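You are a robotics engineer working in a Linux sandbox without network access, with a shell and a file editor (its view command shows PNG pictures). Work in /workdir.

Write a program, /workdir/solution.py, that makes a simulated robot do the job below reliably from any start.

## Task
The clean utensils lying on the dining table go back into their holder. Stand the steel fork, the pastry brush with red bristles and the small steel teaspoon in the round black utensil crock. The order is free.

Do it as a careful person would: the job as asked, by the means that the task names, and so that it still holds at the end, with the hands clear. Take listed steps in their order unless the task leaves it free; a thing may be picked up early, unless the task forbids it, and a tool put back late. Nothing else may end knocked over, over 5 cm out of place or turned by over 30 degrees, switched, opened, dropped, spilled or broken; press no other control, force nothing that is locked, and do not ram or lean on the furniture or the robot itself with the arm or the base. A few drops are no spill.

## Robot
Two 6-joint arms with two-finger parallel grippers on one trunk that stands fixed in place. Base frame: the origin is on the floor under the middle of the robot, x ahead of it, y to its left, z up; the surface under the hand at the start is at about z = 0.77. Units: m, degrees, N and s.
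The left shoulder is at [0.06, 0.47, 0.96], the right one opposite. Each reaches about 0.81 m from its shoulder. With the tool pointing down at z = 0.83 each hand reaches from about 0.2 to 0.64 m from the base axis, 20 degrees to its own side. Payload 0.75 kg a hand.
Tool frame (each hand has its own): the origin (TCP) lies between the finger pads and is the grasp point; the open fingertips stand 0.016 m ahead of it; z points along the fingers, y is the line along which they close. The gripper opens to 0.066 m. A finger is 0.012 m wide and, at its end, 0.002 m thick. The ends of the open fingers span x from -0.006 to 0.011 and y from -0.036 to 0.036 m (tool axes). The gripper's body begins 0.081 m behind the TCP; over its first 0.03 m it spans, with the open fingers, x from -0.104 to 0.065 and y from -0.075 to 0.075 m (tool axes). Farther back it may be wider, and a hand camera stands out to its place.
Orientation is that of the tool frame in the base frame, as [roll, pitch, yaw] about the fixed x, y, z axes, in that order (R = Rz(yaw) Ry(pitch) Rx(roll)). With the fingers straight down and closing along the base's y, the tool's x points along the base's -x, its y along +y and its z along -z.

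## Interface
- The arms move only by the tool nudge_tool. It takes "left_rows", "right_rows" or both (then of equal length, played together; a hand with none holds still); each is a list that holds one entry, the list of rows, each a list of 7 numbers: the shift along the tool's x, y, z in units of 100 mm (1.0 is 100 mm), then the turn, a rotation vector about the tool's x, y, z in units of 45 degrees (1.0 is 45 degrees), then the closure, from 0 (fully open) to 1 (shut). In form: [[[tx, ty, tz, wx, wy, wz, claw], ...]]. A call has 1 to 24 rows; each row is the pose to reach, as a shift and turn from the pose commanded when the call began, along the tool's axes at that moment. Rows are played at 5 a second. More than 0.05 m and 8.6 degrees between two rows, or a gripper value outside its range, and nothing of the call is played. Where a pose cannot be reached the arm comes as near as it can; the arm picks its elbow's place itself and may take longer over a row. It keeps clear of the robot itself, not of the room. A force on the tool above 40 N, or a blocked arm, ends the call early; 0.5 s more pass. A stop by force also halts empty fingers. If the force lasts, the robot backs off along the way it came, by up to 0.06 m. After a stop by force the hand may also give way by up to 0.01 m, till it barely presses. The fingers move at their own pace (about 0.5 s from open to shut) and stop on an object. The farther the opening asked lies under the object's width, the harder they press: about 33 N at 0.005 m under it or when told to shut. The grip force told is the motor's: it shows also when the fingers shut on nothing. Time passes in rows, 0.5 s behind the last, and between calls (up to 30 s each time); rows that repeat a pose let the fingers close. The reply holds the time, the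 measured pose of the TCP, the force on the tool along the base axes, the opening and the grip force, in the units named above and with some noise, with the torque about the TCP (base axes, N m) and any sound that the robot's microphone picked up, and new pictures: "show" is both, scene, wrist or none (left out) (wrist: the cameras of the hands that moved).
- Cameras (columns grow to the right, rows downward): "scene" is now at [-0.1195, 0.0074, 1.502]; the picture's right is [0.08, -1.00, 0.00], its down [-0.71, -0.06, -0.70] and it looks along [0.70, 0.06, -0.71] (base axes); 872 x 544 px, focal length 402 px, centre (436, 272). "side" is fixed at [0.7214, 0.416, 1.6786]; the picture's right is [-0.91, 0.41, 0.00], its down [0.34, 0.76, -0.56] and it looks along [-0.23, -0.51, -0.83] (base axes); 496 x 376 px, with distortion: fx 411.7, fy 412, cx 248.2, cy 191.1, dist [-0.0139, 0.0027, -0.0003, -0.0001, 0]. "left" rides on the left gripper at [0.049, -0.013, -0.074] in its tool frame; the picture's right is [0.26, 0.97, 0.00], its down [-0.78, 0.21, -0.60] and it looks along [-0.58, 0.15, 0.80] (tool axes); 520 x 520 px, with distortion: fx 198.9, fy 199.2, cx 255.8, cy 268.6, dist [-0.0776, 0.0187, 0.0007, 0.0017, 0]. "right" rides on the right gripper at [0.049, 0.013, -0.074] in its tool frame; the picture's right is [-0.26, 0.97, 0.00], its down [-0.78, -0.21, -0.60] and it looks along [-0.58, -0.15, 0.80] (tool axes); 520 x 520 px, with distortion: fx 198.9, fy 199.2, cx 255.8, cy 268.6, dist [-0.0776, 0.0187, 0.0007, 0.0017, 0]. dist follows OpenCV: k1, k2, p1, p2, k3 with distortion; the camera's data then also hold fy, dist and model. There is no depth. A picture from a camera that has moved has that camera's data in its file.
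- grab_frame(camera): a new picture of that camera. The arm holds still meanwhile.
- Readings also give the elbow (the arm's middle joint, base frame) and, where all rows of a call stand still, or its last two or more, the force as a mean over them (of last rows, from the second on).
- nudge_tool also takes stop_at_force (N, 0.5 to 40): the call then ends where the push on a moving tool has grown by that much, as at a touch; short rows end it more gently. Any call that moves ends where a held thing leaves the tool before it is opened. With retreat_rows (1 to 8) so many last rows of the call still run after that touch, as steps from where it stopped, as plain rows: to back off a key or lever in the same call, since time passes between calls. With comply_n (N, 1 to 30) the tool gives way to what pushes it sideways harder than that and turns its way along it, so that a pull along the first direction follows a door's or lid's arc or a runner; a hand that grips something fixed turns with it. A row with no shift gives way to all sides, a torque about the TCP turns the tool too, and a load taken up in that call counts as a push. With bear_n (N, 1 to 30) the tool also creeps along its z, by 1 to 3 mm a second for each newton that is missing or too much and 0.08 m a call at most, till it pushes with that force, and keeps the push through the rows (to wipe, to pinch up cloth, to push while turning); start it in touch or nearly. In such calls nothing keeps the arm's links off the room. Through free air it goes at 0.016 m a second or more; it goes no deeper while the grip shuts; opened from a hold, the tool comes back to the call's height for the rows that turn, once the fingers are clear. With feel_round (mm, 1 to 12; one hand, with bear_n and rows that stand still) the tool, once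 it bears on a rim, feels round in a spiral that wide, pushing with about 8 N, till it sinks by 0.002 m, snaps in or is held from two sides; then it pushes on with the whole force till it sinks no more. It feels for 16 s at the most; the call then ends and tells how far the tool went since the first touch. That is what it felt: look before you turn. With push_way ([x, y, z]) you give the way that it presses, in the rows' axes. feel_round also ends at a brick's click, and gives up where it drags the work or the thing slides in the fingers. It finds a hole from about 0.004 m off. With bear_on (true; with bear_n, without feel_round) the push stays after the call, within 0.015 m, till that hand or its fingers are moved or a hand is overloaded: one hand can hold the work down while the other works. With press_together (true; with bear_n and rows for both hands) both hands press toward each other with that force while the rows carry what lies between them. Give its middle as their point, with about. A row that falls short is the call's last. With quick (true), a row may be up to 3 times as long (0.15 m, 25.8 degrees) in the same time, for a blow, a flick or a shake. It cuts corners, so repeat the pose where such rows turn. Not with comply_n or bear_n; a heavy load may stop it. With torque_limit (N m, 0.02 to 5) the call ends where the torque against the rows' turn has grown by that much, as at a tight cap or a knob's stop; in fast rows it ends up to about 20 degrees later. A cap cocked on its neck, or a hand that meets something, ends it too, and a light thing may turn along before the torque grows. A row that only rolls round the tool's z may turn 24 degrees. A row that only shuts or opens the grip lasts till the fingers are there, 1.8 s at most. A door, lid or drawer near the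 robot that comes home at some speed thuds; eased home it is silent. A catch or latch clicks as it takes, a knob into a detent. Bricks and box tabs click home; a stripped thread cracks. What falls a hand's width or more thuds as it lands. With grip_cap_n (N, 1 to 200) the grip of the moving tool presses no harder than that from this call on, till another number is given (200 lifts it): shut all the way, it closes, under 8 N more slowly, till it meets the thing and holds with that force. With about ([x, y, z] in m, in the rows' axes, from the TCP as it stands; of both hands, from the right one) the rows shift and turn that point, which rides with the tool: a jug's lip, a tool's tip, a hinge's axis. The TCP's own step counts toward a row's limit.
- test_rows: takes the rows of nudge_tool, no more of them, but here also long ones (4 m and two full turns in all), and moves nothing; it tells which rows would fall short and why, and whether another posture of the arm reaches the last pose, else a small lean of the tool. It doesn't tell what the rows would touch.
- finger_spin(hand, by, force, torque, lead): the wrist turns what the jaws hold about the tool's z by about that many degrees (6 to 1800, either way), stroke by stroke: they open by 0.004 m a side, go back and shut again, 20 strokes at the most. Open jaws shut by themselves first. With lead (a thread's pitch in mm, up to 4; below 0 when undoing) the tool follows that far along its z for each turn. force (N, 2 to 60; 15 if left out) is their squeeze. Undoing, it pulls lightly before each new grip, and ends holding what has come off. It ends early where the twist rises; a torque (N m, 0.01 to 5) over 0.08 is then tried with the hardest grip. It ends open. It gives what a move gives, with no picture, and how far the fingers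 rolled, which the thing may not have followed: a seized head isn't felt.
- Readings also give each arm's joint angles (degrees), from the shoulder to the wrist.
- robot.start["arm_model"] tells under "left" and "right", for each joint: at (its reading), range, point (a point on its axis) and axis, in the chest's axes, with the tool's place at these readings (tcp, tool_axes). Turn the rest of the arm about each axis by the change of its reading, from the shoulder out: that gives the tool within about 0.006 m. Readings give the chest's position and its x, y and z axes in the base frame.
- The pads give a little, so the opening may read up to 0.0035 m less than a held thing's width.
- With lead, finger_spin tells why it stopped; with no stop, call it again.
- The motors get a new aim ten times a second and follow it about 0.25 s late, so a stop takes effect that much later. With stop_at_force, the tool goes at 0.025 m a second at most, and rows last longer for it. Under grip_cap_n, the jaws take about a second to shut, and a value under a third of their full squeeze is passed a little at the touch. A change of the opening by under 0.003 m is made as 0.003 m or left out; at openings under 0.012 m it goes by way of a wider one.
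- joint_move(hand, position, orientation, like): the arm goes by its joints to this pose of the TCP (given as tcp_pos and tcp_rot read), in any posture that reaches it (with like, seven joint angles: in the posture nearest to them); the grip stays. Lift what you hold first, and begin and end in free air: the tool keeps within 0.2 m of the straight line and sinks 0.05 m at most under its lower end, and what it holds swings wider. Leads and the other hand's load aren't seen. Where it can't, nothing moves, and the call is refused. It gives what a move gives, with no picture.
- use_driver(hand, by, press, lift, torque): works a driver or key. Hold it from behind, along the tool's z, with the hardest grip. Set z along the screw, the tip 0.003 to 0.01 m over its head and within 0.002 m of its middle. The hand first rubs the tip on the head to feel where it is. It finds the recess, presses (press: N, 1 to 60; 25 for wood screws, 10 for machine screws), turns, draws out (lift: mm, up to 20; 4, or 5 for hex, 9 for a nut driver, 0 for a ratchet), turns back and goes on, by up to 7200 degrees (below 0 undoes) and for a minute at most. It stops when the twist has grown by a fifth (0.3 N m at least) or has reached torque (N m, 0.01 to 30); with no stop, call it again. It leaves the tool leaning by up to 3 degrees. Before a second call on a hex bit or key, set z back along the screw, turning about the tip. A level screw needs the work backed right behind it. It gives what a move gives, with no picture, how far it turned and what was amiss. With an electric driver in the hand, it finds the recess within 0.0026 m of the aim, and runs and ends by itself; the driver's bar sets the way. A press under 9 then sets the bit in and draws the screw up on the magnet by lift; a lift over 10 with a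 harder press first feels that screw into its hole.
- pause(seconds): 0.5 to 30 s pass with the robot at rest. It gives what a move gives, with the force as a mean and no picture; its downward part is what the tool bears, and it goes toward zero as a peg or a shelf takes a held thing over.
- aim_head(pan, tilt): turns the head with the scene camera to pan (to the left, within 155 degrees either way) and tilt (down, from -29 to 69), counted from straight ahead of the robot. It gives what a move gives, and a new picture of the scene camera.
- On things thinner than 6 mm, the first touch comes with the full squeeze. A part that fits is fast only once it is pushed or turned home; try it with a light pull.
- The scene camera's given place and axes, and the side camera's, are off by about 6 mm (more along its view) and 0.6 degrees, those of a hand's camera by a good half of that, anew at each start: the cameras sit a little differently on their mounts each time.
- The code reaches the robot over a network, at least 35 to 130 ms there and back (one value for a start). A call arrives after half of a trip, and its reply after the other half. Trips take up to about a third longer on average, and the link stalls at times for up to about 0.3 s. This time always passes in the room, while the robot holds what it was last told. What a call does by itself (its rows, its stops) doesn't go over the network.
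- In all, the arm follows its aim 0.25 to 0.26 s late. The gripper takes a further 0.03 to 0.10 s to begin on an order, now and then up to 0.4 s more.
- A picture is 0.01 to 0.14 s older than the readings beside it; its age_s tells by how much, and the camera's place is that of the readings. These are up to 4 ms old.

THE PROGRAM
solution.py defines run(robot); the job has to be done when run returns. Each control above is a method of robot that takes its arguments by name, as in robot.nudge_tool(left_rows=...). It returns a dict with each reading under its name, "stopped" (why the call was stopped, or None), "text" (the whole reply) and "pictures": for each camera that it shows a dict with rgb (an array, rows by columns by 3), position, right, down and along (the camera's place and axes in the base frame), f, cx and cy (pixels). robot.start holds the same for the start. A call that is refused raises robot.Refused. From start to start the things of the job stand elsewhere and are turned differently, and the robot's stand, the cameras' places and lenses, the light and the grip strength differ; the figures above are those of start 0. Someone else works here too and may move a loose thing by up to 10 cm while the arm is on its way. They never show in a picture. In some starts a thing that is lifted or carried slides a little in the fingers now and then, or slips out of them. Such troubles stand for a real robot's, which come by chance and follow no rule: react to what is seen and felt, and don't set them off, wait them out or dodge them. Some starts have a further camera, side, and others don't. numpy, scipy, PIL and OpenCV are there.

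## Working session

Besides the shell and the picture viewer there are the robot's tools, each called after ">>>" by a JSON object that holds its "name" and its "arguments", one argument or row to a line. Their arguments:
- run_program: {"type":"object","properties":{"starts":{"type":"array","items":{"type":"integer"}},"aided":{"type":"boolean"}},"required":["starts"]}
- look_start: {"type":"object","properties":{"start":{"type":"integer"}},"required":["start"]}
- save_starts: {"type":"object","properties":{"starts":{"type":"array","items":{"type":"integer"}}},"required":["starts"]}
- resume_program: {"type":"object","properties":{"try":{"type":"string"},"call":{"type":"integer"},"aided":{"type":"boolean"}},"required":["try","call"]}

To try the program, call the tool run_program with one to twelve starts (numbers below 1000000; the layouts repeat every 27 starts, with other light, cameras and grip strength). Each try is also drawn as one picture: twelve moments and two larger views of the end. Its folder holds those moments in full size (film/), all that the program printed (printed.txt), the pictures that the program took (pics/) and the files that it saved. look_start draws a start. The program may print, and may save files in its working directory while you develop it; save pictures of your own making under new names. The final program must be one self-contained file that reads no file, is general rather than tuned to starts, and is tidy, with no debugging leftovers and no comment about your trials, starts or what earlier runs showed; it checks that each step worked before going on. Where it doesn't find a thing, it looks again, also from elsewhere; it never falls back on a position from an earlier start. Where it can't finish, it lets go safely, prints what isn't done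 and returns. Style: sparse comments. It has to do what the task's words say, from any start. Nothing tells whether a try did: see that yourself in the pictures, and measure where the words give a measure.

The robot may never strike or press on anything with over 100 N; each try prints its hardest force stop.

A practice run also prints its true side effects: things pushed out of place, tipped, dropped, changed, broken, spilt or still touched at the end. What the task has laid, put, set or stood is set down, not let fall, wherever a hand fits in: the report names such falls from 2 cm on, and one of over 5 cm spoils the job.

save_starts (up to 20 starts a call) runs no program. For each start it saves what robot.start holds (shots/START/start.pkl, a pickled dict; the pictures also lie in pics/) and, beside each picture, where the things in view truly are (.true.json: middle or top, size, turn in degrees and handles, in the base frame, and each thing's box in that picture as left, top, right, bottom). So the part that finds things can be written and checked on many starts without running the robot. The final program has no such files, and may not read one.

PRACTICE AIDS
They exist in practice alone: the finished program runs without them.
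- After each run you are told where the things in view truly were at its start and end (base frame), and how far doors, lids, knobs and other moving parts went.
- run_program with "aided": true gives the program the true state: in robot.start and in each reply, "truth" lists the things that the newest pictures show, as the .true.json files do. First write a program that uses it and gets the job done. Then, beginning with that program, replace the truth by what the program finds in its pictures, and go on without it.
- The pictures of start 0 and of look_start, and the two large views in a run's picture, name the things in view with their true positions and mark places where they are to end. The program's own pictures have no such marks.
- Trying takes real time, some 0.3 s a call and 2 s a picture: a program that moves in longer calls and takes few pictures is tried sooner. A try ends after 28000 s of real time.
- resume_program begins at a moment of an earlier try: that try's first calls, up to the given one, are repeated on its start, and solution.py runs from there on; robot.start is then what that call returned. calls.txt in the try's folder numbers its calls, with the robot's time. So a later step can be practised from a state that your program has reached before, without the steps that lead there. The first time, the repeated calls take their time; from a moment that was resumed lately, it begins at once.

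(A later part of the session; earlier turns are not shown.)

View /workdir/runs/041_start611/film.png

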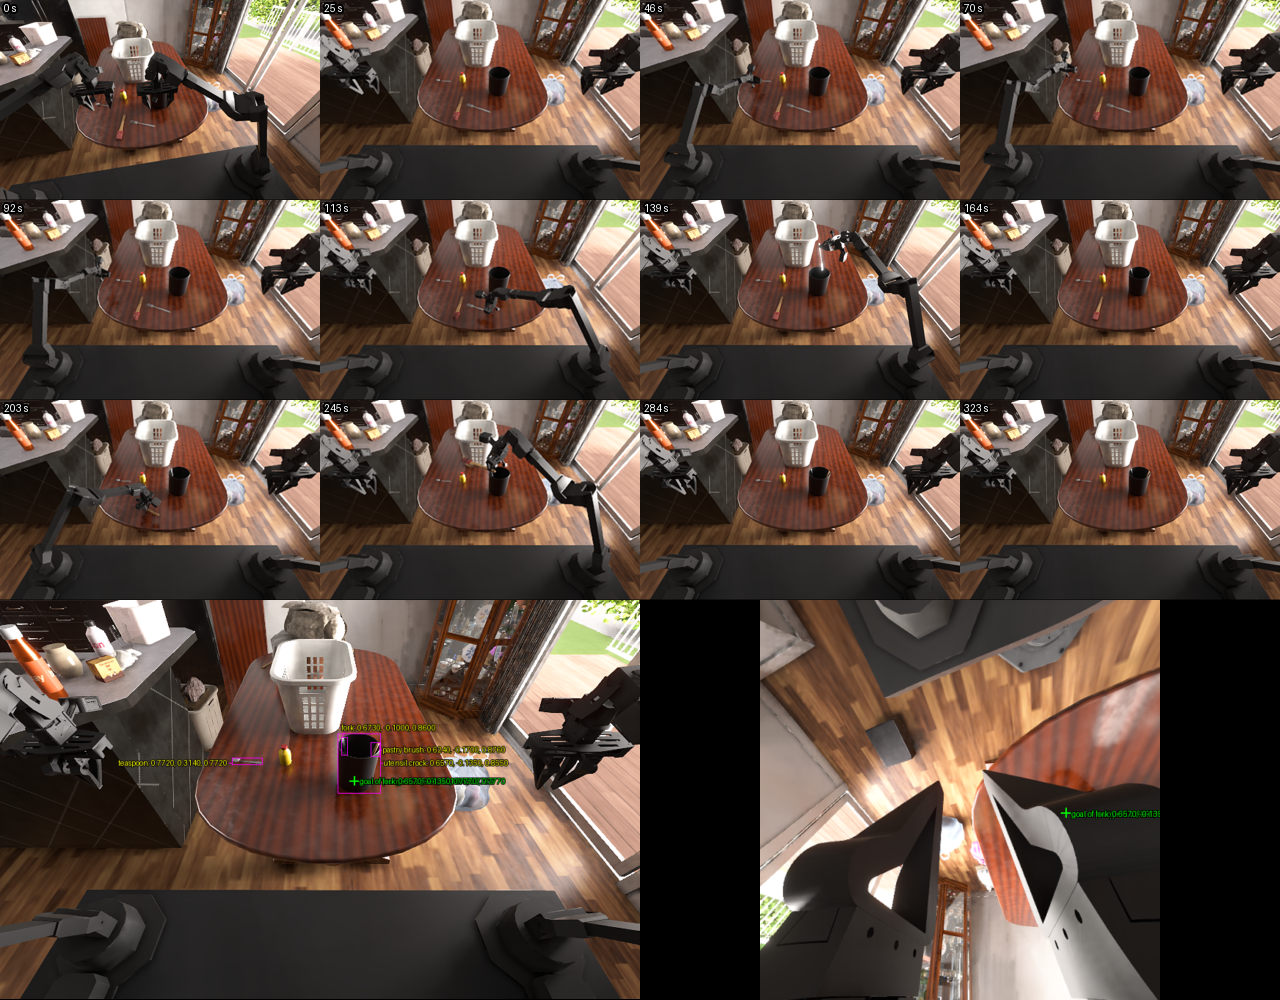

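```bash
cd /workdir; cat runs/041_start611/calls.txt | head -60 | column -c 200; cat tmp/q1.py; cat tmp/w.py; cat src/d_arm.py
```

```text
exec(open('/workdir/tmp/p2.py').read().split("if __name__")[0])
room=mk(17); 
for xy in ([0.78,0.33],[0.77,0.325],[0.76,0.32],[0.75,0.32],[0.74,0.315]):
    room.lying={'teaspoon':Lying(np.array(xy),67*DEG,1)}
    p=plan(room,'teaspoon'); print(xy, p and p[:5] if isinstance(p,Rake) else p and p.cost, p and p.pose[3:]/DEG if isinstance(p,Rake) else '')
exec(open('/workdir/dev/lib.py').read())
P=run_pictures('runs/'+sys.argv[1]); a,b=map(int,sys.argv[2:4])
ims=[cv2.imread(p['file']) if p['cam']!='scene' else cv2.resize(cv2.imread(p['file'])[20:280,380:640],(520,520)) for p in P if a<=p['n']<=b]
print([(p['n'],p['cam']) for p in P if a<=p['n']<=b])
cv2.imwrite('tmp/m.png',cv2.resize(np.hstack(ims),None,fx=0.8,fy=0.8,interpolation=cv2.INTER_AREA))


class Arm:
    """One soft-jointed arm; its aim is led ahead of the wanted path by the joints' sag and friction."""

    def __init__(self, robot, hand):
        self.robot, self.hand = robot, hand
        self.opening, self.way, self.bias = FULL_OPENING, np.zeros(6), np.zeros((3, 6))
        self.read(robot.start)
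        self.aim, self.load = self.q, None

    def read(self, reply):
        self.q = np.delete(reply[self.hand + "_joint angles"], 2) * DEG
        self.tcp = np.array(reply[self.hand + "_tcp_pos"])
        self.axes = Rotation.from_euler("xyz", reply[self.hand + "_tcp_rot"], degrees=True).as_matrix()
        self.pose, self.width = pose_of(self.tcp, self.axes), reply[self.hand + "_width"]

    def look(self):
        view = self.robot.grab_frame(camera=self.hand)["pictures"][self.hand]
        return dict(view, fingers=self.tcp + finger_solids(self.width) @ self.axes.T, jaws=self.axes[:2, 1])

    def lag(self, q):
        lever = np.sin(q[1] + 0.2) + np.sin(q[1] + q[2])
        sag = np.array([0, 0.93 * lever, 0.2, 0, 0.1, 0])
        friction = np.array([0.13, 0.1 + 0.6 * lever, 0.45, 0.12, 0.25, 0.15])
        return (sag - self.way * friction) * DEG + self.bias[self.way.astype(int), np.arange(6)]

    def play(self, aims, **options):
        """Play joint aims as rows; False if the force reading stopped them."""
        (tcp0, R0, _), (tcp, R, _) = forward(self.hand, self.aim), forward(self.hand, np.array(aims))
        closure = np.full(len(aims), 1 - self.opening / FULL_OPENING)
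        turns = Rotation.from_matrix(R0.T @ R).as_rotvec(degrees=True)
        rows = np.column_stack([(tcp - tcp0) @ R0 / 0.1, turns / 45, closure])
        reply = self.robot.nudge_tool(**{self.hand + "_rows": [rows.tolist()]}, **options)
        self.read(reply)
        self.aim = self.q if reply["stopped"] else aims[-1]
        if reply["stopped"] and "force" not in reply["stopped"]:
            raise Trouble(reply["stopped"])
        return not reply["stopped"]

    def sweep(self, aims, pace):
        """Play joint aims so that each call starts and ends gently."""
        aims = np.array([self.aim, *aims])
        tcp, R, _ = forward(self.hand, aims)
        turned = Rotation.from_matrix(np.swapaxes(R[:-1], 1, 2) @ R[1:]).magnitude()
        turned = np.maximum(turned, np.abs(np.diff(aims, axis=0)).max(1) / 1.5)
        marks = np.append(0, np.cumsum(np.maximum(norm(np.diff(tcp, axis=0)) / 0.045, turned / (8 * DEG)))) / pace
        bounds = np.linspace(0, marks[-1], int(marks[-1] / 14) + 2)
        for a, b in zip(bounds, bounds[1:]):
            ease = (1 - np.cos(np.linspace(0, np.pi, int(1.6 * (b - a)) + 3)[1:])) / 2
            if not self.play(np.column_stack([np.interp(a + (b - a) * ease, marks, joint) for joint in aims.T])):
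                return False
        return True

    def follow(self, path, pace=1.0, learn=True):
        """Follow a joint path through free air."""
        for _ in range(9):
            path = path + np.linspace(1, 0, len(path))[:, None] * (self.q - path[0])
            aims, mark, travel = [], self.q, np.zeros(6)
            for q in path[1:]:
                moved = np.abs(q - mark) > 0.12 * DEG
                way = np.where(moved, np.sign(q - mark), self.way)
                travel = travel * (way == self.way) + moved * np.abs(q - mark)
                self.way, mark = way, np.where(moved, q, mark)
                aims.append(q - self.lag(q))
            if self.sweep(aims, pace):
                break
            at = norm(path[:-1] - self.q).argmin()
            # Near full reach friction alone trips the rows' force limit; a short joint move gets past that.
            if norm(wrist_offset(self.hand, self.pose)) > 0.565:
                self.hop(aims[min(at + 2, len(aims) - 1)])
                at += 3
                if at >= len(aims):
                    return
            path = path[at:]
        else:
            raise Trouble("the arm is held up")
        if learn:
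            miss = np.clip(self.q - path[-1], -DEG, DEG) * (travel > 0.3 * DEG)
            self.bias += 0.3 * miss
            self.bias[self.way.astype(int), np.arange(6)] += 0.3 * miss

    def move(self, knots, pace=1.0, learn=True):
        path = glide(self.hand, [self.pose, *knots])
        if not smooth(path):
            raise Trouble("the wrist cannot follow that way")
        self.follow(path, pace, learn)

    def settle(self, goal, tolerance=0.003):
        goal = within_reach(self.hand, goal)
        for _ in range(2):
            if norm(self.pose[:2] - goal[:2]) > tolerance or abs(self.pose[2] - goal[2]) > 2 * tolerance:
                self.move([goal], 0.3)

    def grip(self, opening):
        self.opening = opening
        if not (self.play([self.aim] * 3) or self.play([self.aim] * 3)):
            raise Trouble("the fingers are held up")

    def check_load(self):
        if self.width < 0.003:
            raise Trouble("it has left the fingers")

    def let_go(self, by):
        self.grip(self.width + by)
        if self.width < self.opening - 0.006:
            raise Trouble("the fingers do not open")
        self.load = None

    def touch_down(self, goal):
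        """Sink until the table stops the fingertips, then take the push off."""
        self.move([goal + 0.003 * UP], 0.2, False)
        for depth in np.arange(0.001, 0.026, 0.004):
            height, aim = self.pose[2], inverse(self.hand, goal - depth * UP)
            if not self.sweep([aim - self.lag(aim)], 0.1) and self.pose[2] < goal[2] + 0.012:
                return
            if height - self.pose[2] < 0.0012 and self.pose[2] > goal[2] - depth + 0.001:
                break
        else:
            raise Trouble("no table under the fingertips")
        self.sweep([inverse(self.hand, self.pose + 0.002 * UP)], 0.3)

    def hop(self, aim):
        """A joint move, which also fixes the pose that the robot counts its rows from."""
        tcp, R, _ = forward(self.hand, aim)
        angles = Rotation.from_matrix(R).as_euler("xyz", degrees=True)
        reply = self.robot.joint_move(hand=self.hand, position=tcp.tolist(), orientation=angles.tolist(),
                                      like=np.insert(aim / DEG, 2, 0).tolist())
        self.read(reply)
        self.aim = self.q if reply["stopped"] else aim

    def rest_at(self, pose):
        self.hop(inverse(self.hand, pose))
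        self.way = np.zeros(6)
        self.bias -= self.bias[1:].mean(0) / 2bash: column: command not found
```

```bash
cd /workdir; python3 - <<'E'
import cv2,numpy as np
d='runs/041_start611/pics/'
n=['006_left','008_left','018_left','020_left','038_left','040_left','156_left','158_left']
ims=[cv2.putText(cv2.imread(d+x+'.png'),x,(5,20),0,0.7,(0,255,0),2) for x in n]
cv2.imwrite('tmp/m.png',cv2.resize(np.vstack([np.hstack(ims[:4]),np.hstack(ims[4:])]),None,fx=0.85,fy=0.85,interpolation=cv2.INTER_AREA))
E
paste -sd'|' runs/041_start611/calls.txt | sed 's/ s nudge_tool//g'
```

```text
1 1.9 s joint_move|2 3.7 s joint_move|3 4.9 s aim_head|4 13.1|5 13.2 s grab_frame|6 16.8|7 16.9 s grab_frame|8 18.2|9 20.2|10 25.1|11 25.9 s joint_move|12 27.0 s aim_head|13 35.1|14 35.2 s grab_frame|15 39.3|16 39.4 s grab_frame|17 41.1|18 42.4|19 43.8|20 45.0|21 46.2|22 47.2|23 52.6|24 54.9|25 59.8|26 60.6 s joint_move|27 61.7 s aim_head|28 70.0|29 70.2 s grab_frame|30 74.3|31 74.4 s grab_frame|32 76.2|33 77.4|34 78.8|35 80.1|36 81.3|37 82.5|38 83.5|39 86.7|40 90.0|41 92.2|42 97.1|43 97.9 s joint_move|44 99.0 s aim_head|45 107.2|46 107.3 s grab_frame|47 110.4|48 110.5 s grab_frame|49 112.0|50 113.4|51 114.6|52 115.6|53 115.7 s grab_frame|54 117.4|55 119.6|56 124.6|57 129.2|58 133.8|59 138.4|60 138.5 s grab_frame|61 142.3|62 142.4 s grab_frame|63 142.7 s grab_frame|64 145.7|65 145.8 s grab_frame|66 148.0|67 150.2|68 153.7|69 157.9|70 162.2|71 163.0 s joint_move|72 164.1 s aim_head|73 173.4|74 173.5 s grab_frame|75 177.1|76 177.2 s grab_frame|77 178.7|78 180.1|79 181.3|80 182.6|81 183.6|82 183.7 s grab_frame|83 185.3|84 187.3|85 192.4|86 197.2|87 199.6|88 200.8|89 202.1|90 203.1|91 204.5|92 206.9|93 210.6|94 214.1|95 214.9 s joint_move|96 216.0 s aim_head|97 225.4|98 225.6 s grab_frame|99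 229.0|100 229.1 s grab_frame|101 231.0|102 233.4|103 234.6|104 235.6|105 235.7 s grab_frame|106 237.4|107 239.7|108 244.6|109 249.0|110 253.4|111 258.0|112 258.1 s grab_frame|113 261.6|114 261.7 s grab_frame|115 264.2|116 264.3 s grab_frame|117 266.5|118 269.5|119 270.9|120 274.1|121 277.9|122 281.6|123 282.4 s joint_move|124 283.5 s aim_head|125 292.0|126 292.1 s grab_frame|127 296.2|128 296.3 s grab_frame|129 298.1|130 299.9|131 302.3|132 303.5|133 304.8|134 306.0|135 307.1|136 310.3|137 313.5|138 315.7|139 320.6|140 321.5 s joint_move|141 322.6 s aim_head
```

View /workdir/tmp/m.png

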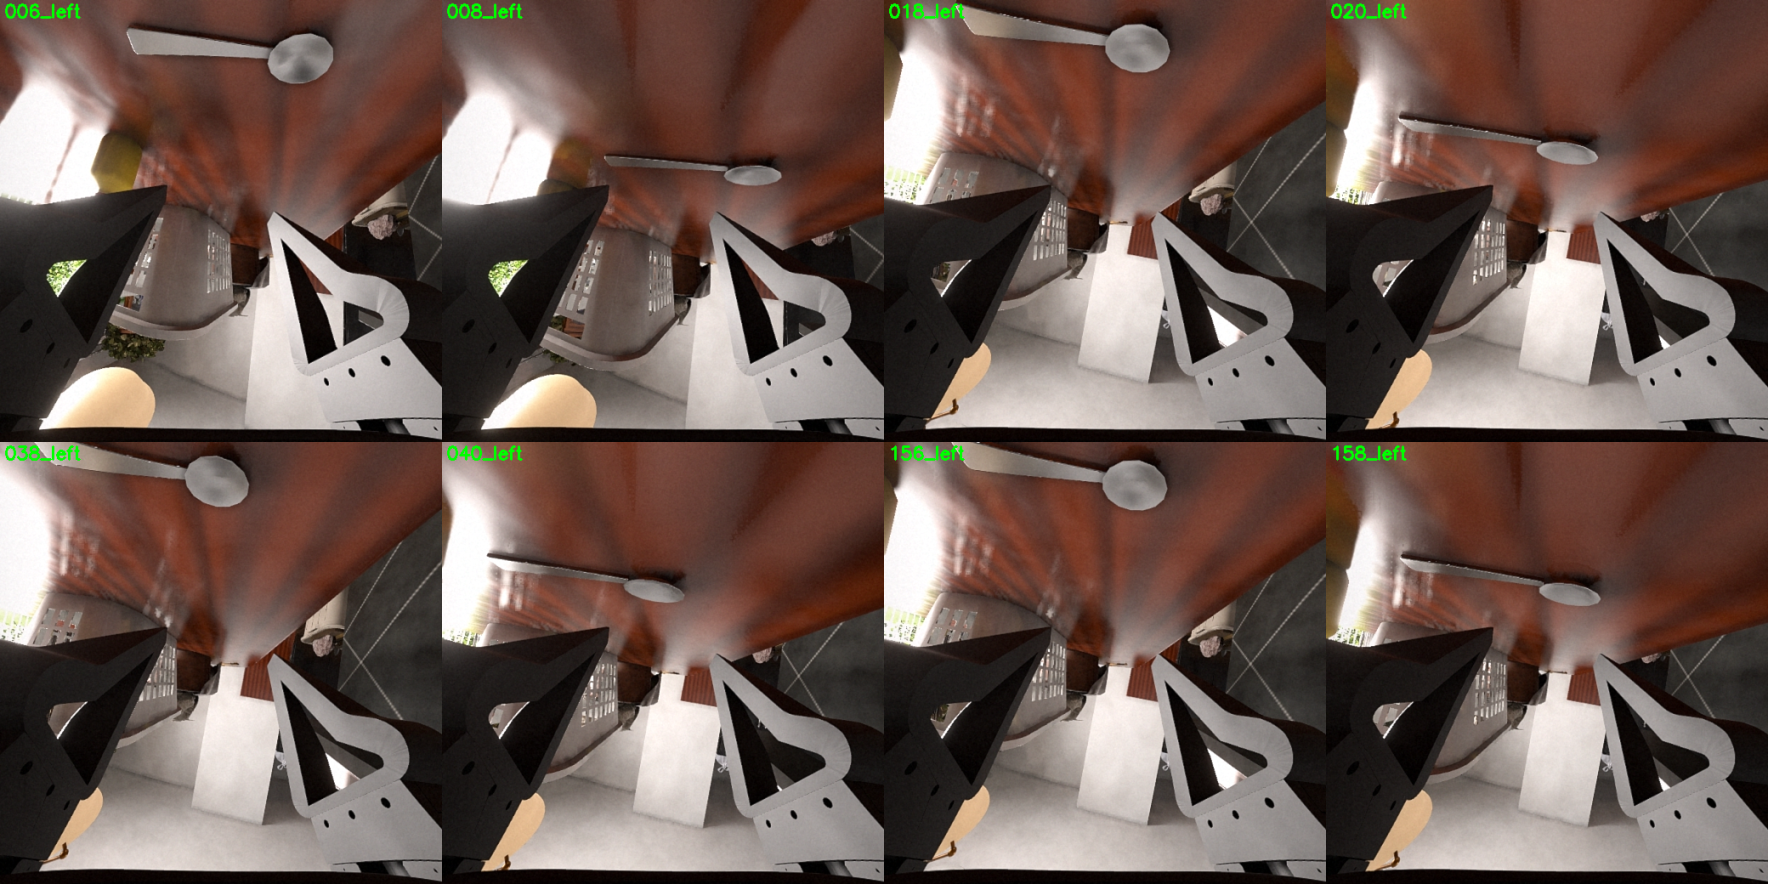

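```bash
cd /workdir; cat build.sh clean.sh; cat dev/tr.sh; ls dev; cat dev/harness* | head -120; cat src/a_geometry.py
```

```text
#!/bin/sh
cd /workdir
cat src/a_geometry.py src/b_vision.py src/c_plan.py src/d_arm.py src/e_job.py > solution.py
for f in "$@"; do cat dev/$f.py >> solution.py; done
python3 -m py_compile solution.py && wc -l solution.py
#!/bin/sh
cd /workdir
cat src/a_geometry.py src/b_vision.py src/c_plan.py src/d_arm.py src/e_job.py | grep -v '^ *note(\|^ *debug_look(' > solution.py
python3 -m py_compile solution.py && wc -l solution.py
#!/bin/sh
# usage: tr.sh run from to
awk -v a=$2 -v b=$3 '/^[0-9]/{n=$1} n>=a&&n<=b' /workdir/runs/$1/trace.txt | sed -e 's/grab_frame {.camera.: .\(.\)[a-z]*.}/pic-\1/; s/aim_head {[^}]*}//; s/; the commanded pose.*//; s/ *[0-9.]*s$//; s/(the readings.*//; s/rows /r/; s/^\([0-9]*\) \(stand\|relay\|survey\)>\(pick>\)\?/\1 /' | awk '/^ /{printf " miss%s", substr($0,14); next} {printf "\n%s", $0} END{print ""}' | sed -e 's/deg.*//; s/  */ /g' | cut -c1-210
aided.py
cam.py
data.py
e1.py
e10.py
e11.py
e12.py
e13.py
e2.py
e3.py
e4.py
e5.py
e6.py
e7.py
e8.py
e9.py
ed.py
explib.py
explib2.py
harness.py
held.py
hist.py
j.py
kin.py
land.py
lib.py
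rimset.py
rooms.pkl
tr.sh
v.sh
x1.py


import pickle, time, traceback
_TRACE = open("trace.txt", "w")
_LOG = []


def trace(*a):
    print(*a, file=_TRACE, flush=True)


def note(what, *a):
    def f(x):
        if isinstance(x, dict): return "{" + " ".join(k[:2] + f(v) for k, v in x.items()) + "}"
        if isinstance(x, Lying): return "(%.3f %.3f y%.0f s%.2f)" % (*x.middle, wrap(x.yaw) / DEG, x.score)
        if isinstance(x, Hold): return "%s in%.1f b%.0f" % (x.name[:2], x.inset * 1000, x.angle / DEG)
        if isinstance(x, Grasp): return "%s c%.1f %s %s op%.0f sl%.0f" % (x.hand[0], x.cost, f(x.pose), f(x.hold), x.opening * 1000, x.slack * 1000)
        if isinstance(x, Release): return "c%.1f %s foot%s head%s" % (x.cost, f(x.pose), np.round(x.foot * 1000), np.round(x.upper * 1000))
        if isinstance(x, (Plan, Rake)): return " ".join(map(f, x))
        if isinstance(x, np.ndarray) and len(x) == 6: return "[%.4f %.4f %.4f h%.0f t%.0f]" % (*x[:3], *wrap(x[3:5]) / DEG)
        if isinstance(x, np.ndarray): return str(np.round(x, 4))
        if isinstance(x, (float, np.floating)): return "%.4f" % x
        return str(x)
    _LOG[-1].setdefault("data", {})[what] = [_plain(x) for x in a]
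    trace("#", what, *map(f, a))


def debug_look(arm):
    arm.look()


def _plain(x):
    if isinstance(x, tuple) and hasattr(x, "_fields"): return {k: _plain(v) for k, v in x._asdict().items()}
    if isinstance(x, dict): return {k: _plain(v) for k, v in x.items()}
    return x


class _Proxy:
    Refused = None

    def __init__(self, robot):
        self._r, self.start, self.Refused, self.n = robot, robot.start, robot.Refused, 0
        self.job = None

    def __getattr__(self, name):
        def call(**kw):
            t = time.time()
            r = getattr(self._r, name)(**kw)
            self.n += 1
            stack = [f.name for f in traceback.extract_stack()[:-1]]
            where = ">".join(stack[stack.index("run") + 1:]) if "run" in stack else ""
            where = where.replace("run>", "").replace(">sweep>play", "").replace(">_logged_move>follow", "").replace(">play", "").replace("step>", "")
            arms = {h: dict(aim=a.aim, way=a.way.copy(), bias=a.bias.copy(), opening=a.opening) for h, a in _JOB[0].arms.items()}
            for v in r.get("pictures", {}).values():
                v["truth"] = r.get("truth")
            _LOG.append(dict(n=self.n, name=name, where=where, kw=kw, arms=arms, todo=list(_JOB[0].todo), reply={k: v for k, v in r.items() if k != "pictures"}))
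            hand = "left" if "left_rows" in kw else "right" if "right_rows" in kw else kw.get("hand")
            if hand:
                R = Rotation.from_euler("xyz", r[hand + "_tcp_rot"], degrees=True).as_matrix()
                p = pose_of(np.array(r[hand + "_tcp_pos"]), R)
                trace(self.n, where, hand[0], "t%.0f" % r["clock"], "rows", len(kw.get(hand + "_rows", [[]])[0]), "[%.4f %.4f %.4f] h%.0f t%.1f l%.1f" % (*p[:3], *p[3:] / DEG),
                      "F%.0f" % norm(np.array(r[hand + "_wrist_force"])), "w%.4f g%.0f" % (r[hand + "_width"], r[hand + "_grip_force"]),
                      r["stopped"] or "", r.get("sound", ""), "%.1fs" % (time.time() - t))
            else:
                T = r.get("truth") or []
                T = T["things"] if isinstance(T, dict) else T
                trace(self.n, where, name, kw, "; ".join("%s %s y%.0f z%s" % (x["name"][:2], x["centre"], x["yaw"], x["foot_top_z"]) for x in T if x["name"] in _JOB[0].todo[:1] or (x["name"] in KINDS and x["centre"][2] > 0.79)), "%.1fs" % (time.time() - t))
            return r
        return call


_JOB, _run, _init, _move = [], run, Job.__init__, Arm.follow


def _job_init(self, robot):
    _init(self, robot)
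    _JOB.append(self)


def _logged_move(self, knots, *a, **k):
    _move(self, knots, *a, **k)
    q = knots[-1]
    e = (self.pose - pose_of(*forward(self.hand, q)[:2]))
    _LOG[-1].update(goal=q, end_aim=self.aim, hand=self.hand)
    trace("      miss mm", np.round(e[:3] * 1000, 1), "deg", np.round(wrap(e[3:]) / DEG, 1))


Job.__init__, Arm.follow = _job_init, _logged_move


def run(robot):
    try:
        _run(_Proxy(robot))
    finally:
        pickle.dump(_LOG, open("log.pkl", "wb"))
"""Stand the teaspoon, the fork and the pastry brush in the utensil crock.

The head's camera finds the things and a hand's camera aims each grasp. A utensil is pinched at the end of its
handle, turned head down and lowered into the crock; one that lies badly for that is first laid or raked elsewhere.

A pose is [x, y, z, heading, tilt, lean]: the pinch point between the fingertips, the bearing of
the plane between the jaws, the fingers' forward tilt in that plane and the plane's sideways lean.
"""
import itertools
from collections import namedtuple

import cv2
import numpy as np
from scipy import ndimage, optimize
from scipy.spatial.transform import Rotation

DEG = np.pi / 180
TABLE, FLOOR, RIM = 0.77, 0.777, 0.94
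CROCK_TOP, CROCK_BASE, MOUTH = 0.075, 0.068, 0.070
BOTTLE_RADIUS, BOTTLE_TOP = 0.028, TABLE + 0.10
EDGE_FACE, FAR = 0.015, 0.92
TRUNK_FRONT, TRUNK_TOP = 0.135, 0.90

# Scores of an outline in a picture.
UNSEEN, GONE, PART_SHOWS, SHOWS, CROCK_SHOWS = 0.15, 0.21, 0.33, 0.38, 0.45

# inset and balance: from the handle's end to the grips for standing it and for a level carry.
Kind = namedtuple("Kind", "length height inset balance stations widths")
KINDS = {
    "teaspoon": Kind(0.130, 0.005, 0.014, 0.045, (0, 0.090, 0.095, 0.102, 0.110, 0.119, 0.126, 0.130),
                     (0.0134, 0.0064, 0.0156, 0.0234, 0.026, 0.0234, 0.0156, 0.001)),
    "fork": Kind(0.180, 0.005, 0.020, 0.070, (0, 0.125, 0.126, 0.180), (0.0134, 0.007, 0.022, 0.022)),
    "pastry brush": Kind(0.206, 0.012, 0.035, 0.090, (0, 0.003, 0.010, 0.060, 0.100, 0.147, 0.148, 0.206),
                         (0.002, 0.013, 0.0186, 0.0172, 0.0186, 0.026, 0.036, 0.036)),
}

SIDE = {"right": 1.0, "left": -1.0}
UPPER, FORE, WRIST, PINCH = np.array([0.06, 0.0, 0.30]), 0.30, 0.20, 0.014
REACH = 0.597
JOINT_LOW = np.array([-170, -100, 5, -165, 14, -168]) * DEG
JOINT_HIGH = np.array([170, 70, 170, 165, 122, 168]) * DEG
FULL_OPENING = 0.066
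GRIPPER_BLOCKS = [((-0.03, -0.075, -0.111), (0.03, 0.075, -0.08)), ((0.038, -0.026, -0.09), (0.065, 0.026, -0.066)),
                  ((-0.11, -0.025, -0.137), (-0.06, 0.025, -0.088)), ((-0.04, -0.035, -0.23), (0.04, 0.035, -0.11))]
UP = np.array([0, 0, 1.0, 0, 0, 0])


class Trouble(Exception):
    """A step did not go as planned."""


def turn(axis, angle):
    i, j = (axis + 1) % 3, (axis + 2) % 3
    R = np.zeros(np.shape(angle) + (3, 3))
    R[..., axis, axis] = 1
    R[..., i, i] = R[..., j, j] = np.cos(angle)
    R[..., j, i], R[..., i, j] = np.sin(angle), -np.sin(angle)
    return R


def unit(angle):
    return np.stack([np.cos(angle), np.sin(angle)], -1)


def wrap(angle):
    return (angle + np.pi) % (2 * np.pi) - np.pi


def norm(v):
    return np.linalg.norm(v, axis=-1)


def grid(*axes):
    return [a.ravel() for a in np.meshgrid(*axes, indexing="ij")]


def poses(xy, z, heading, tilt, lean=0.0):
    return np.stack(np.broadcast_arrays(xy[..., 0], xy[..., 1], z, heading, tilt, lean), -1)


def shoulder(hand):
    return np.array([0.06, -0.47 * SIDE[hand], 0.96])


def bearing(hand, xy):
    d = xy - shoulder(hand)[:2]
    return np.arctan2(d[..., 1], d[..., 0])


def tool_axes(pose):
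    return turn(2, pose[..., 3]) @ turn(0, pose[..., 5]) @ turn(1, np.pi - pose[..., 4])


def wrist_offset(hand, pose):
    return pose[..., :3] - (WRIST + PINCH) * tool_axes(pose)[..., 2] - shoulder(hand)


def forward(hand, q):
    """The TCP, the tool's axes and the elbow at these joint angles."""
    s = SIDE[hand]
    upper = turn(2, s * q[..., 0]) @ turn(1, q[..., 1])
    fore = upper @ turn(1, q[..., 2])
    R = fore @ turn(2, s * q[..., 3]) @ turn(1, q[..., 4]) @ turn(2, s * q[..., 5])
    elbow = shoulder(hand) + upper @ UPPER
    return elbow + FORE * fore[..., 2] + WRIST * R[..., 2], R, elbow


def inverse(hand, pose):
    """Joint angles for the pose; one that lies too far out is drawn in level towards the shoulder."""
    s, w, upper = SIDE[hand], wrist_offset(hand, pose), norm(UPPER)
    out = np.minimum(norm(w[..., :2]), np.sqrt(np.maximum(REACH ** 2 - w[..., 2] ** 2, 0.01)))
    bend = np.arccos(np.clip((out ** 2 + w[..., 2] ** 2 - upper ** 2 - FORE ** 2) / (2 * upper * FORE), -1, 1))
    waist = np.arctan2(w[..., 1], w[..., 0])
    slope = np.arctan2(out, w[..., 2]) - np.arctan2(FORE * np.sin(bend), upper + FORE * np.cos(bend))
    lift = slope - np.arctan2(UPPER[0], UPPER[2])
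    M = np.swapaxes(turn(2, waist) @ turn(1, slope + bend), -1, -2) @ tool_axes(pose)
    return np.stack([s * waist, lift, slope + bend - lift, s * np.arctan2(M[..., 1, 2], M[..., 0, 2]),
                     np.arccos(np.clip(M[..., 2, 2], -1, 1)), s * np.arctan2(M[..., 2, 1], -M[..., 2, 0])], -1)


def in_range(q, margin=0.0):
    return np.all((q > JOINT_LOW + margin) & (q < JOINT_HIGH - margin), -1)


def pose_of(tcp, R):
    heading, lean = np.arctan2(-R[0, 1], R[1, 1]), np.arcsin(R[2, 1])
    fingers = (turn(2, heading) @ turn(0, lean)).T @ R[:, 2]
    return np.array([*(tcp + PINCH * R[:, 2]), heading, np.arctan2(fingers[0], -fingers[2]), lean])


def within_reach(hand, pose):
    return pose_of(*forward(hand, inverse(hand, pose))[:2])


def glide(hand, knots):
    """Joint path through the poses, turning the way that the wrist's range allows."""
    knots = np.array(knots)
    outward = bearing(hand, knots[:, :2])
    knots[:, 3] = outward + wrap(knots[:, 3] - outward)
    steps = np.abs(np.diff(knots, axis=0)) / [0.01, 0.01, 0.01, 3 * DEG, 3 * DEG, 3 * DEG]
    legs = [np.linspace(a, b, int(n) + 3)[1:] for a, b, n in zip(knots, knots[1:], steps.max(1))]
    return inverse(hand, np.vstack([knots[:1], *legs]))


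def swing(start, goal):
    """Joint path that is straight in the joints."""
    return np.linspace(start, goal, int(np.abs(goal - start).max() / (3 * DEG)) + 3)


def smooth(path):
    return in_range(path, -3 * DEG).all() and np.abs(np.diff(path, axis=0)).max() < 20 * DEG


def width_at(kind, inset):
    return np.interp(inset, kind.stations, kind.widths)


def finger_solids(opening):
    """The corners of each finger, in the tool frame."""
    z, half, thick = np.array([[0.016, -0.051, -0.07], [0.006, 0.027, 0.027], [0.002, 0.028, 0.028]])
    finger = np.vstack([np.column_stack([a * half, opening / 2 + b * thick, z]) for a in (-1, 1) for b in (0, 1)])
    return np.array([finger * [1, -1, 1], finger])


def hull_points(opening, spacing):
    """Points on the fingers and the gripper's body, in the tool frame."""
    corners = finger_solids(opening).reshape(8, 3, 3)
    parts = [np.linspace(corners[:, 0], corners[:, 1], int(0.15 / spacing)).reshape(-1, 3), corners[:, 2]]
    for low, high in GRIPPER_BLOCKS:
        ticks = [np.linspace(a, b, int((b - a) / spacing) + 2) for a, b in zip(low, high)]
        parts.append(np.column_stack(grid(*ticks)))
    return np.vstack(parts)


# inset: from the handle's end to the pinch; angle: from the fingers' direction forward to the head.
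Hold = namedtuple("Hold", "name inset angle")


def load_points(hold):
    """Points along the held utensil up to its head, in the tool frame."""
    s = np.linspace(0, KINDS[hold.name].length, 8) - hold.inset
    return [0, 0, PINCH] + s[:, None] * [-np.sin(hold.angle), 0, np.cos(hold.angle)]


def placed(hand, q, points):
    tcp, R, _ = forward(hand, q)
    return tcp[..., None, :] + points @ np.swapaxes(R, -1, -2)


def gap_to_cylinder(points, centre, radius, top):
    side, above = norm(points[..., :2] - centre) - radius, points[..., 2] - top
    return np.where((side > 0) & (above > 0), np.hypot(side, above), np.maximum(side, above))
```

```bash
cd /workdir; ./build.sh harness
```

```text
1365 solution.py
```

>>> {"name": "run_program", "arguments": {
  "starts": [611],
  "aided": true
}}

```text
start 611: the program ran to its end; ended at 227 s after 101 calls; force stops 0; side effects: none; picture: runs/042_start611/film.png
truly, at the start (base frame, m): teaspoon middle [0.708, 0.308, 0.772], turned 71.0 degrees; utensil crock middle [0.657, -0.135, 0.855], turned 13.0 degrees; pastry brush middle [0.476, 0.15, 0.776], turned 172.0 degrees; fork middle [0.473, 0.013, 0.772], turned 67.0 degrees
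truly, at the end (base frame, m): teaspoon middle [0.784, 0.279, 0.772], turned 63.0 degrees; utensil crock middle [0.657, -0.135, 0.855], turned 13.0 degrees; pastry brush middle [0.619, -0.167, 0.876], turned 69.0 degrees; fork middle [0.675, -0.099, 0.86], turned -135.0 degrees
Not done: the teaspoon still lies on the table.
```

```bash
cd /workdir; dev/tr.sh 042_start611 0 40; tail -5 runs/042_start611/trace.txt
```

```text
1 clear_hands>rest_at>hop r t2 r0 [0.2724 -0.4488 1.1163] h0 t-1.5 l-0.1 F12 w0.0659 g0
2 clear_hands>rest_at>hop l t4 r0 [0.2749 0.4490 1.1169] h0 t-0.9 l0.3 F14 w0.0659 g0
3 survey te [0.708, 0.308, 0.772] y71 z[0.77, 0.775]
# survey [ 0.667 -0.138] {te(0.718 0.309 y68 s0.55) fo(0.476 0.009 y67 s0.58) pa(0.489 0.149 y172 s0.59)} 0.6698
# plan -0.0944 left [0.7366 0.3011 0.7753 h-30 t38] [-0. -0.0172] [-0.0926 0.0379]
4 advance>rake>sight>travel l t13 r22 [0.7358 0.3017 0.8643] h-30 t37.6 l0.1 F32 w0.0659 g0 miss [-0.8 0.6 -1. ] 
5 advance>rake>sight>look pic-l te [0.708, 0.308, 0.772] y71 z[0.77, 0.775]
# sight (0.710 0.305 y71 s0.48)
6 advance>rake>close_in>move l t17 r10 [0.7284 0.2994 0.8067] h-30 t38.0 l0.2 F8 w0.0659 g0 miss [-0.4 1. 1.4] 
7 advance>rake>close_in>look_closely>look pic-l te [0.737, 0.297, 0.773] y68 z[0.77, 0.775]
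# closely (0.731 0.301 y71 s0.43)
8 advance>rake>grip l t19 r3 [0.7278 0.2982 0.8040] h-30 t38.0 l-0.1 F13 w0.0000 g22
9 advance>rake>settle>move l t21 r8 [0.7487 0.2934 0.7930] h-30 t38.1 l-0.3 F35 w0.0000 g23 miss [-0.9 -0.3 -0.3] 
10 advance>rake>touch_down>move l t22 r4 [0.7490 0.2936 0.7788] h-30 t37.7 l-0.1 F31 w0.0000 g23 miss [-0.6 -0.2 0.6] 
11 advance>rake>touch_down l t24 r3 [0.7492 0.2933 0.7743] h-30 t37.7 l-0.1 F32 w0.0000 g23
12 advance>rake>touch_down l t25 r3 [0.7506 0.2932 0.7733] h-30 t38.2 l-0.0 F18 w0.0000 g23
13 advance>rake>touch_down l t26 r3 [0.7489 0.2932 0.7694] h-30 t37.9 l0.0 F8 w0.0000 g22
14 advance>rake>move l t30 r17 [0.7175 0.3043 0.7696] h-30 t38.9 l-0.1 F29 w0.0000 g23
15 advance>rake>move l t34 r17 [0.6603 0.3276 0.7719] h-30 t39.0 l0.2 F21 w0.0000 g23 miss [ 4. -3.4 7.6] 
16 advance>rake>move l t36 r8 [0.6597 0.3281 0.8495] h-30 t38.8 l-0.0 F8 w0.0000 g22 miss [-0.7 0.5 -2.4] 
17 clear_hands>travel l t41 r19 [0.2697 0.4489 1.1195] h-0 t0.4 l-0.4 F9 w0.0000 g23 miss [-0.3 -1.1 -0.5] 
18 clear_hands>rest_at>hop l t42 r0 [0.2695 0.4504 1.1188] h0 t-0.1 l-0.0 F3 w0.0000 g24
19 survey te [0.784, 0.279, 0.772] y63 z[0.77, 0.775]
# survey [ 0.6685 -0.1385] {te(0.796 0.279 y60 s0.53) fo(0.476 0.009 y67 s0.59) pa(0.490 0.149 y172 s0.59)} 0.6716
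# plan None
# plan 0.8650 r c0.9 [0.4492 -0.0534 0.7735 h67 t15] fo in20.0 b75 op35 sl12 None None
20 advance>stand>pick>sight>travel r t51 r19 [0.4495 -0.0534 0.8646] h66 t15.1 l-0.0 F19 w0.0659 g0 miss [0.3 0.1 1.1] 
21 advance>stand>pick>sight>look pic-r te [0.784, 0.279, 0.772] y63 z[0.77, 0.775]
# sight (0.467 0.015 y68 s0.62)
# refit r c0.9 [0.4412 -0.0475 0.7735 h68 t15] fo in20.0 b75 op35 sl12
22 advance>stand>pick>close_in>move r t54 r7 [0.4398 -0.0480 0.8029] h68 t15.1 l-0.1 F5 w0.0349 g0 miss [-1.4 -0.5 -0.6] 
23 advance>stand>pick>close_in>look_closely>look pic-r te [0.784, 0.279, 0.772] y63 z[0.77, 0.775]
# closely (0.471 0.012 y67 s0.58)
# refit r c0.9 [0.4448 -0.0502 0.7735 h67 t15] fo in20.0 b75 op35 sl12
24 advance>stand>pick>settle>move r t56 r3 [0.4441 -0.0500 0.7922] h67 t15.0 l-0.1 F15 w0.0349 g0 miss [-0.7 0.3 0.7] 
25 advance>stand>pick>touch_down>move r t58 r5 [0.4441 -0.0510 0.7775] h67 t15.0 l0.2 F10 w0.0349 g0 miss [-0.7 -0.8 1. ] 
26 advance>stand>pick>touch_down r t59 r3 [0.4442 -0.0510 0.7774] h67 t15.1 l0.3 F16 w0.0352 g0
27 advance>stand>pick>touch_down r t60 r2 [0.4441 -0.0510 0.7774] h67 t15.1 l0.3 F6 w0.0349 g0
28 advance>stand>pick>look_closely>look pic-r te [0.784, 0.279, 0.772] y63 z[0.77, 0.775]
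# closely (0.471 0.011 y67 s0.51)
# touch 0.0004 0.0011 0.0039
29 advance>stand>pick>grip r t62 r3 [0.4398 -0.0483 0.7770] h68 t14.9 l0.8 F7 w0.0109 g29
30 advance>stand>pick>move r t64 r8 [0.4405 -0.0493 0.8150] h68 t14.6 l0.9 F9 w0.0109 g29 miss [ 0.7 -1. -2. ] 
# release c0.8 [0.6819 -0.1074 0.9523 h-126 t-62] foot[4. 5.] head[38. 53.] fo in20.4 b75
31 advance>stand>travel r t69 r20 [0.4108 -0.1027 1.0277] h45 t18.2 l10.4 F17 w0.0109 g29
32 advance>stand>travel r t74 r20 [0.4776 -0.1025 1.0576] h-20 t-0.1 l37.2 F16 w0.0109 g29
33 advance>stand>travel r t78 r20 [0.5552 -0.1303 1.1010] h-97 t-47.6 l26.7 F13 w0.0109 g29
34 advance>stand>travel r t83 r20 [0.6671 -0.1256 1.1275] h-126 t-61.7 l0.2 F30 w0.0109 g29 miss [-0.1 -1.5 -3. ] 
35 advance>stand>crock_moved pic-s te [0.784, 0.279, 0.772] y63 z[0.77, 0.775]; fo [0.654, -0.132, 1.055] y-129 z[0.968, 1.143]
# crock [ 0.6665 -0.1385] 0.5108
36 advance>stand>move r t86 r14 [0.6768 -0.1152 1.0217] h-126 t-61.8 l-0.0 F7 w0.0109 g30 miss [-0.1 -0.9 -1.9] 
37 advance>stand>look pic-r te [0.784, 0.279, 0.772] y63 z[0.77, 0.775]; fo [0.661, -0.12, 0.949] y-128 z[0.862, 1.036]
# rim None
38 advance>stand>crock_moved pic-s te [0.784, 0.279, 0.772] y63 z[0.77, 0.775]; fo [0.661, -0.12, 0.949] y-128 z[0.862, 1.036]
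# crock [ 0.668 -0.138] 0.5408
39 advance>stand>move r t90 r11 [0.6817 -0.1072 0.9751] h-126 t-61.9 l-0.1 F6 w0.0109 g29 miss [-0.2 0.2 -0.4] 
40 advance>stand>look pic-r te [0.784, 0.279, 0.772] y63 z[0.77, 0.775]; fo [0.665, -0.112, 0.901] y-128 z[0.814, 0.989]
# rim None
      miss mm [-1.8 -0.7  1.9] deg [-0.4  0.2 -0.1]
100 clear_hands>rest_at>hop r t226 rows 0 [0.2686 -0.4506 1.1205] h-0 t0.1 l-0.2 F7 w0.0275 g0   3.4s
101 survey aim_head {'pan': 0, 'tilt': 47} te [0.784, 0.279, 0.772] y63 z[0.77, 0.775]; pa [0.619, -0.167, 0.876] y69 z[0.774, 0.979]; fo [0.675, -0.099, 0.86] y-135 z[0.774, 0.947] 3.9s
# survey [ 0.675 -0.135] {te(0.796 0.279 y60 s0.53)} 0.5510
# plan None
```

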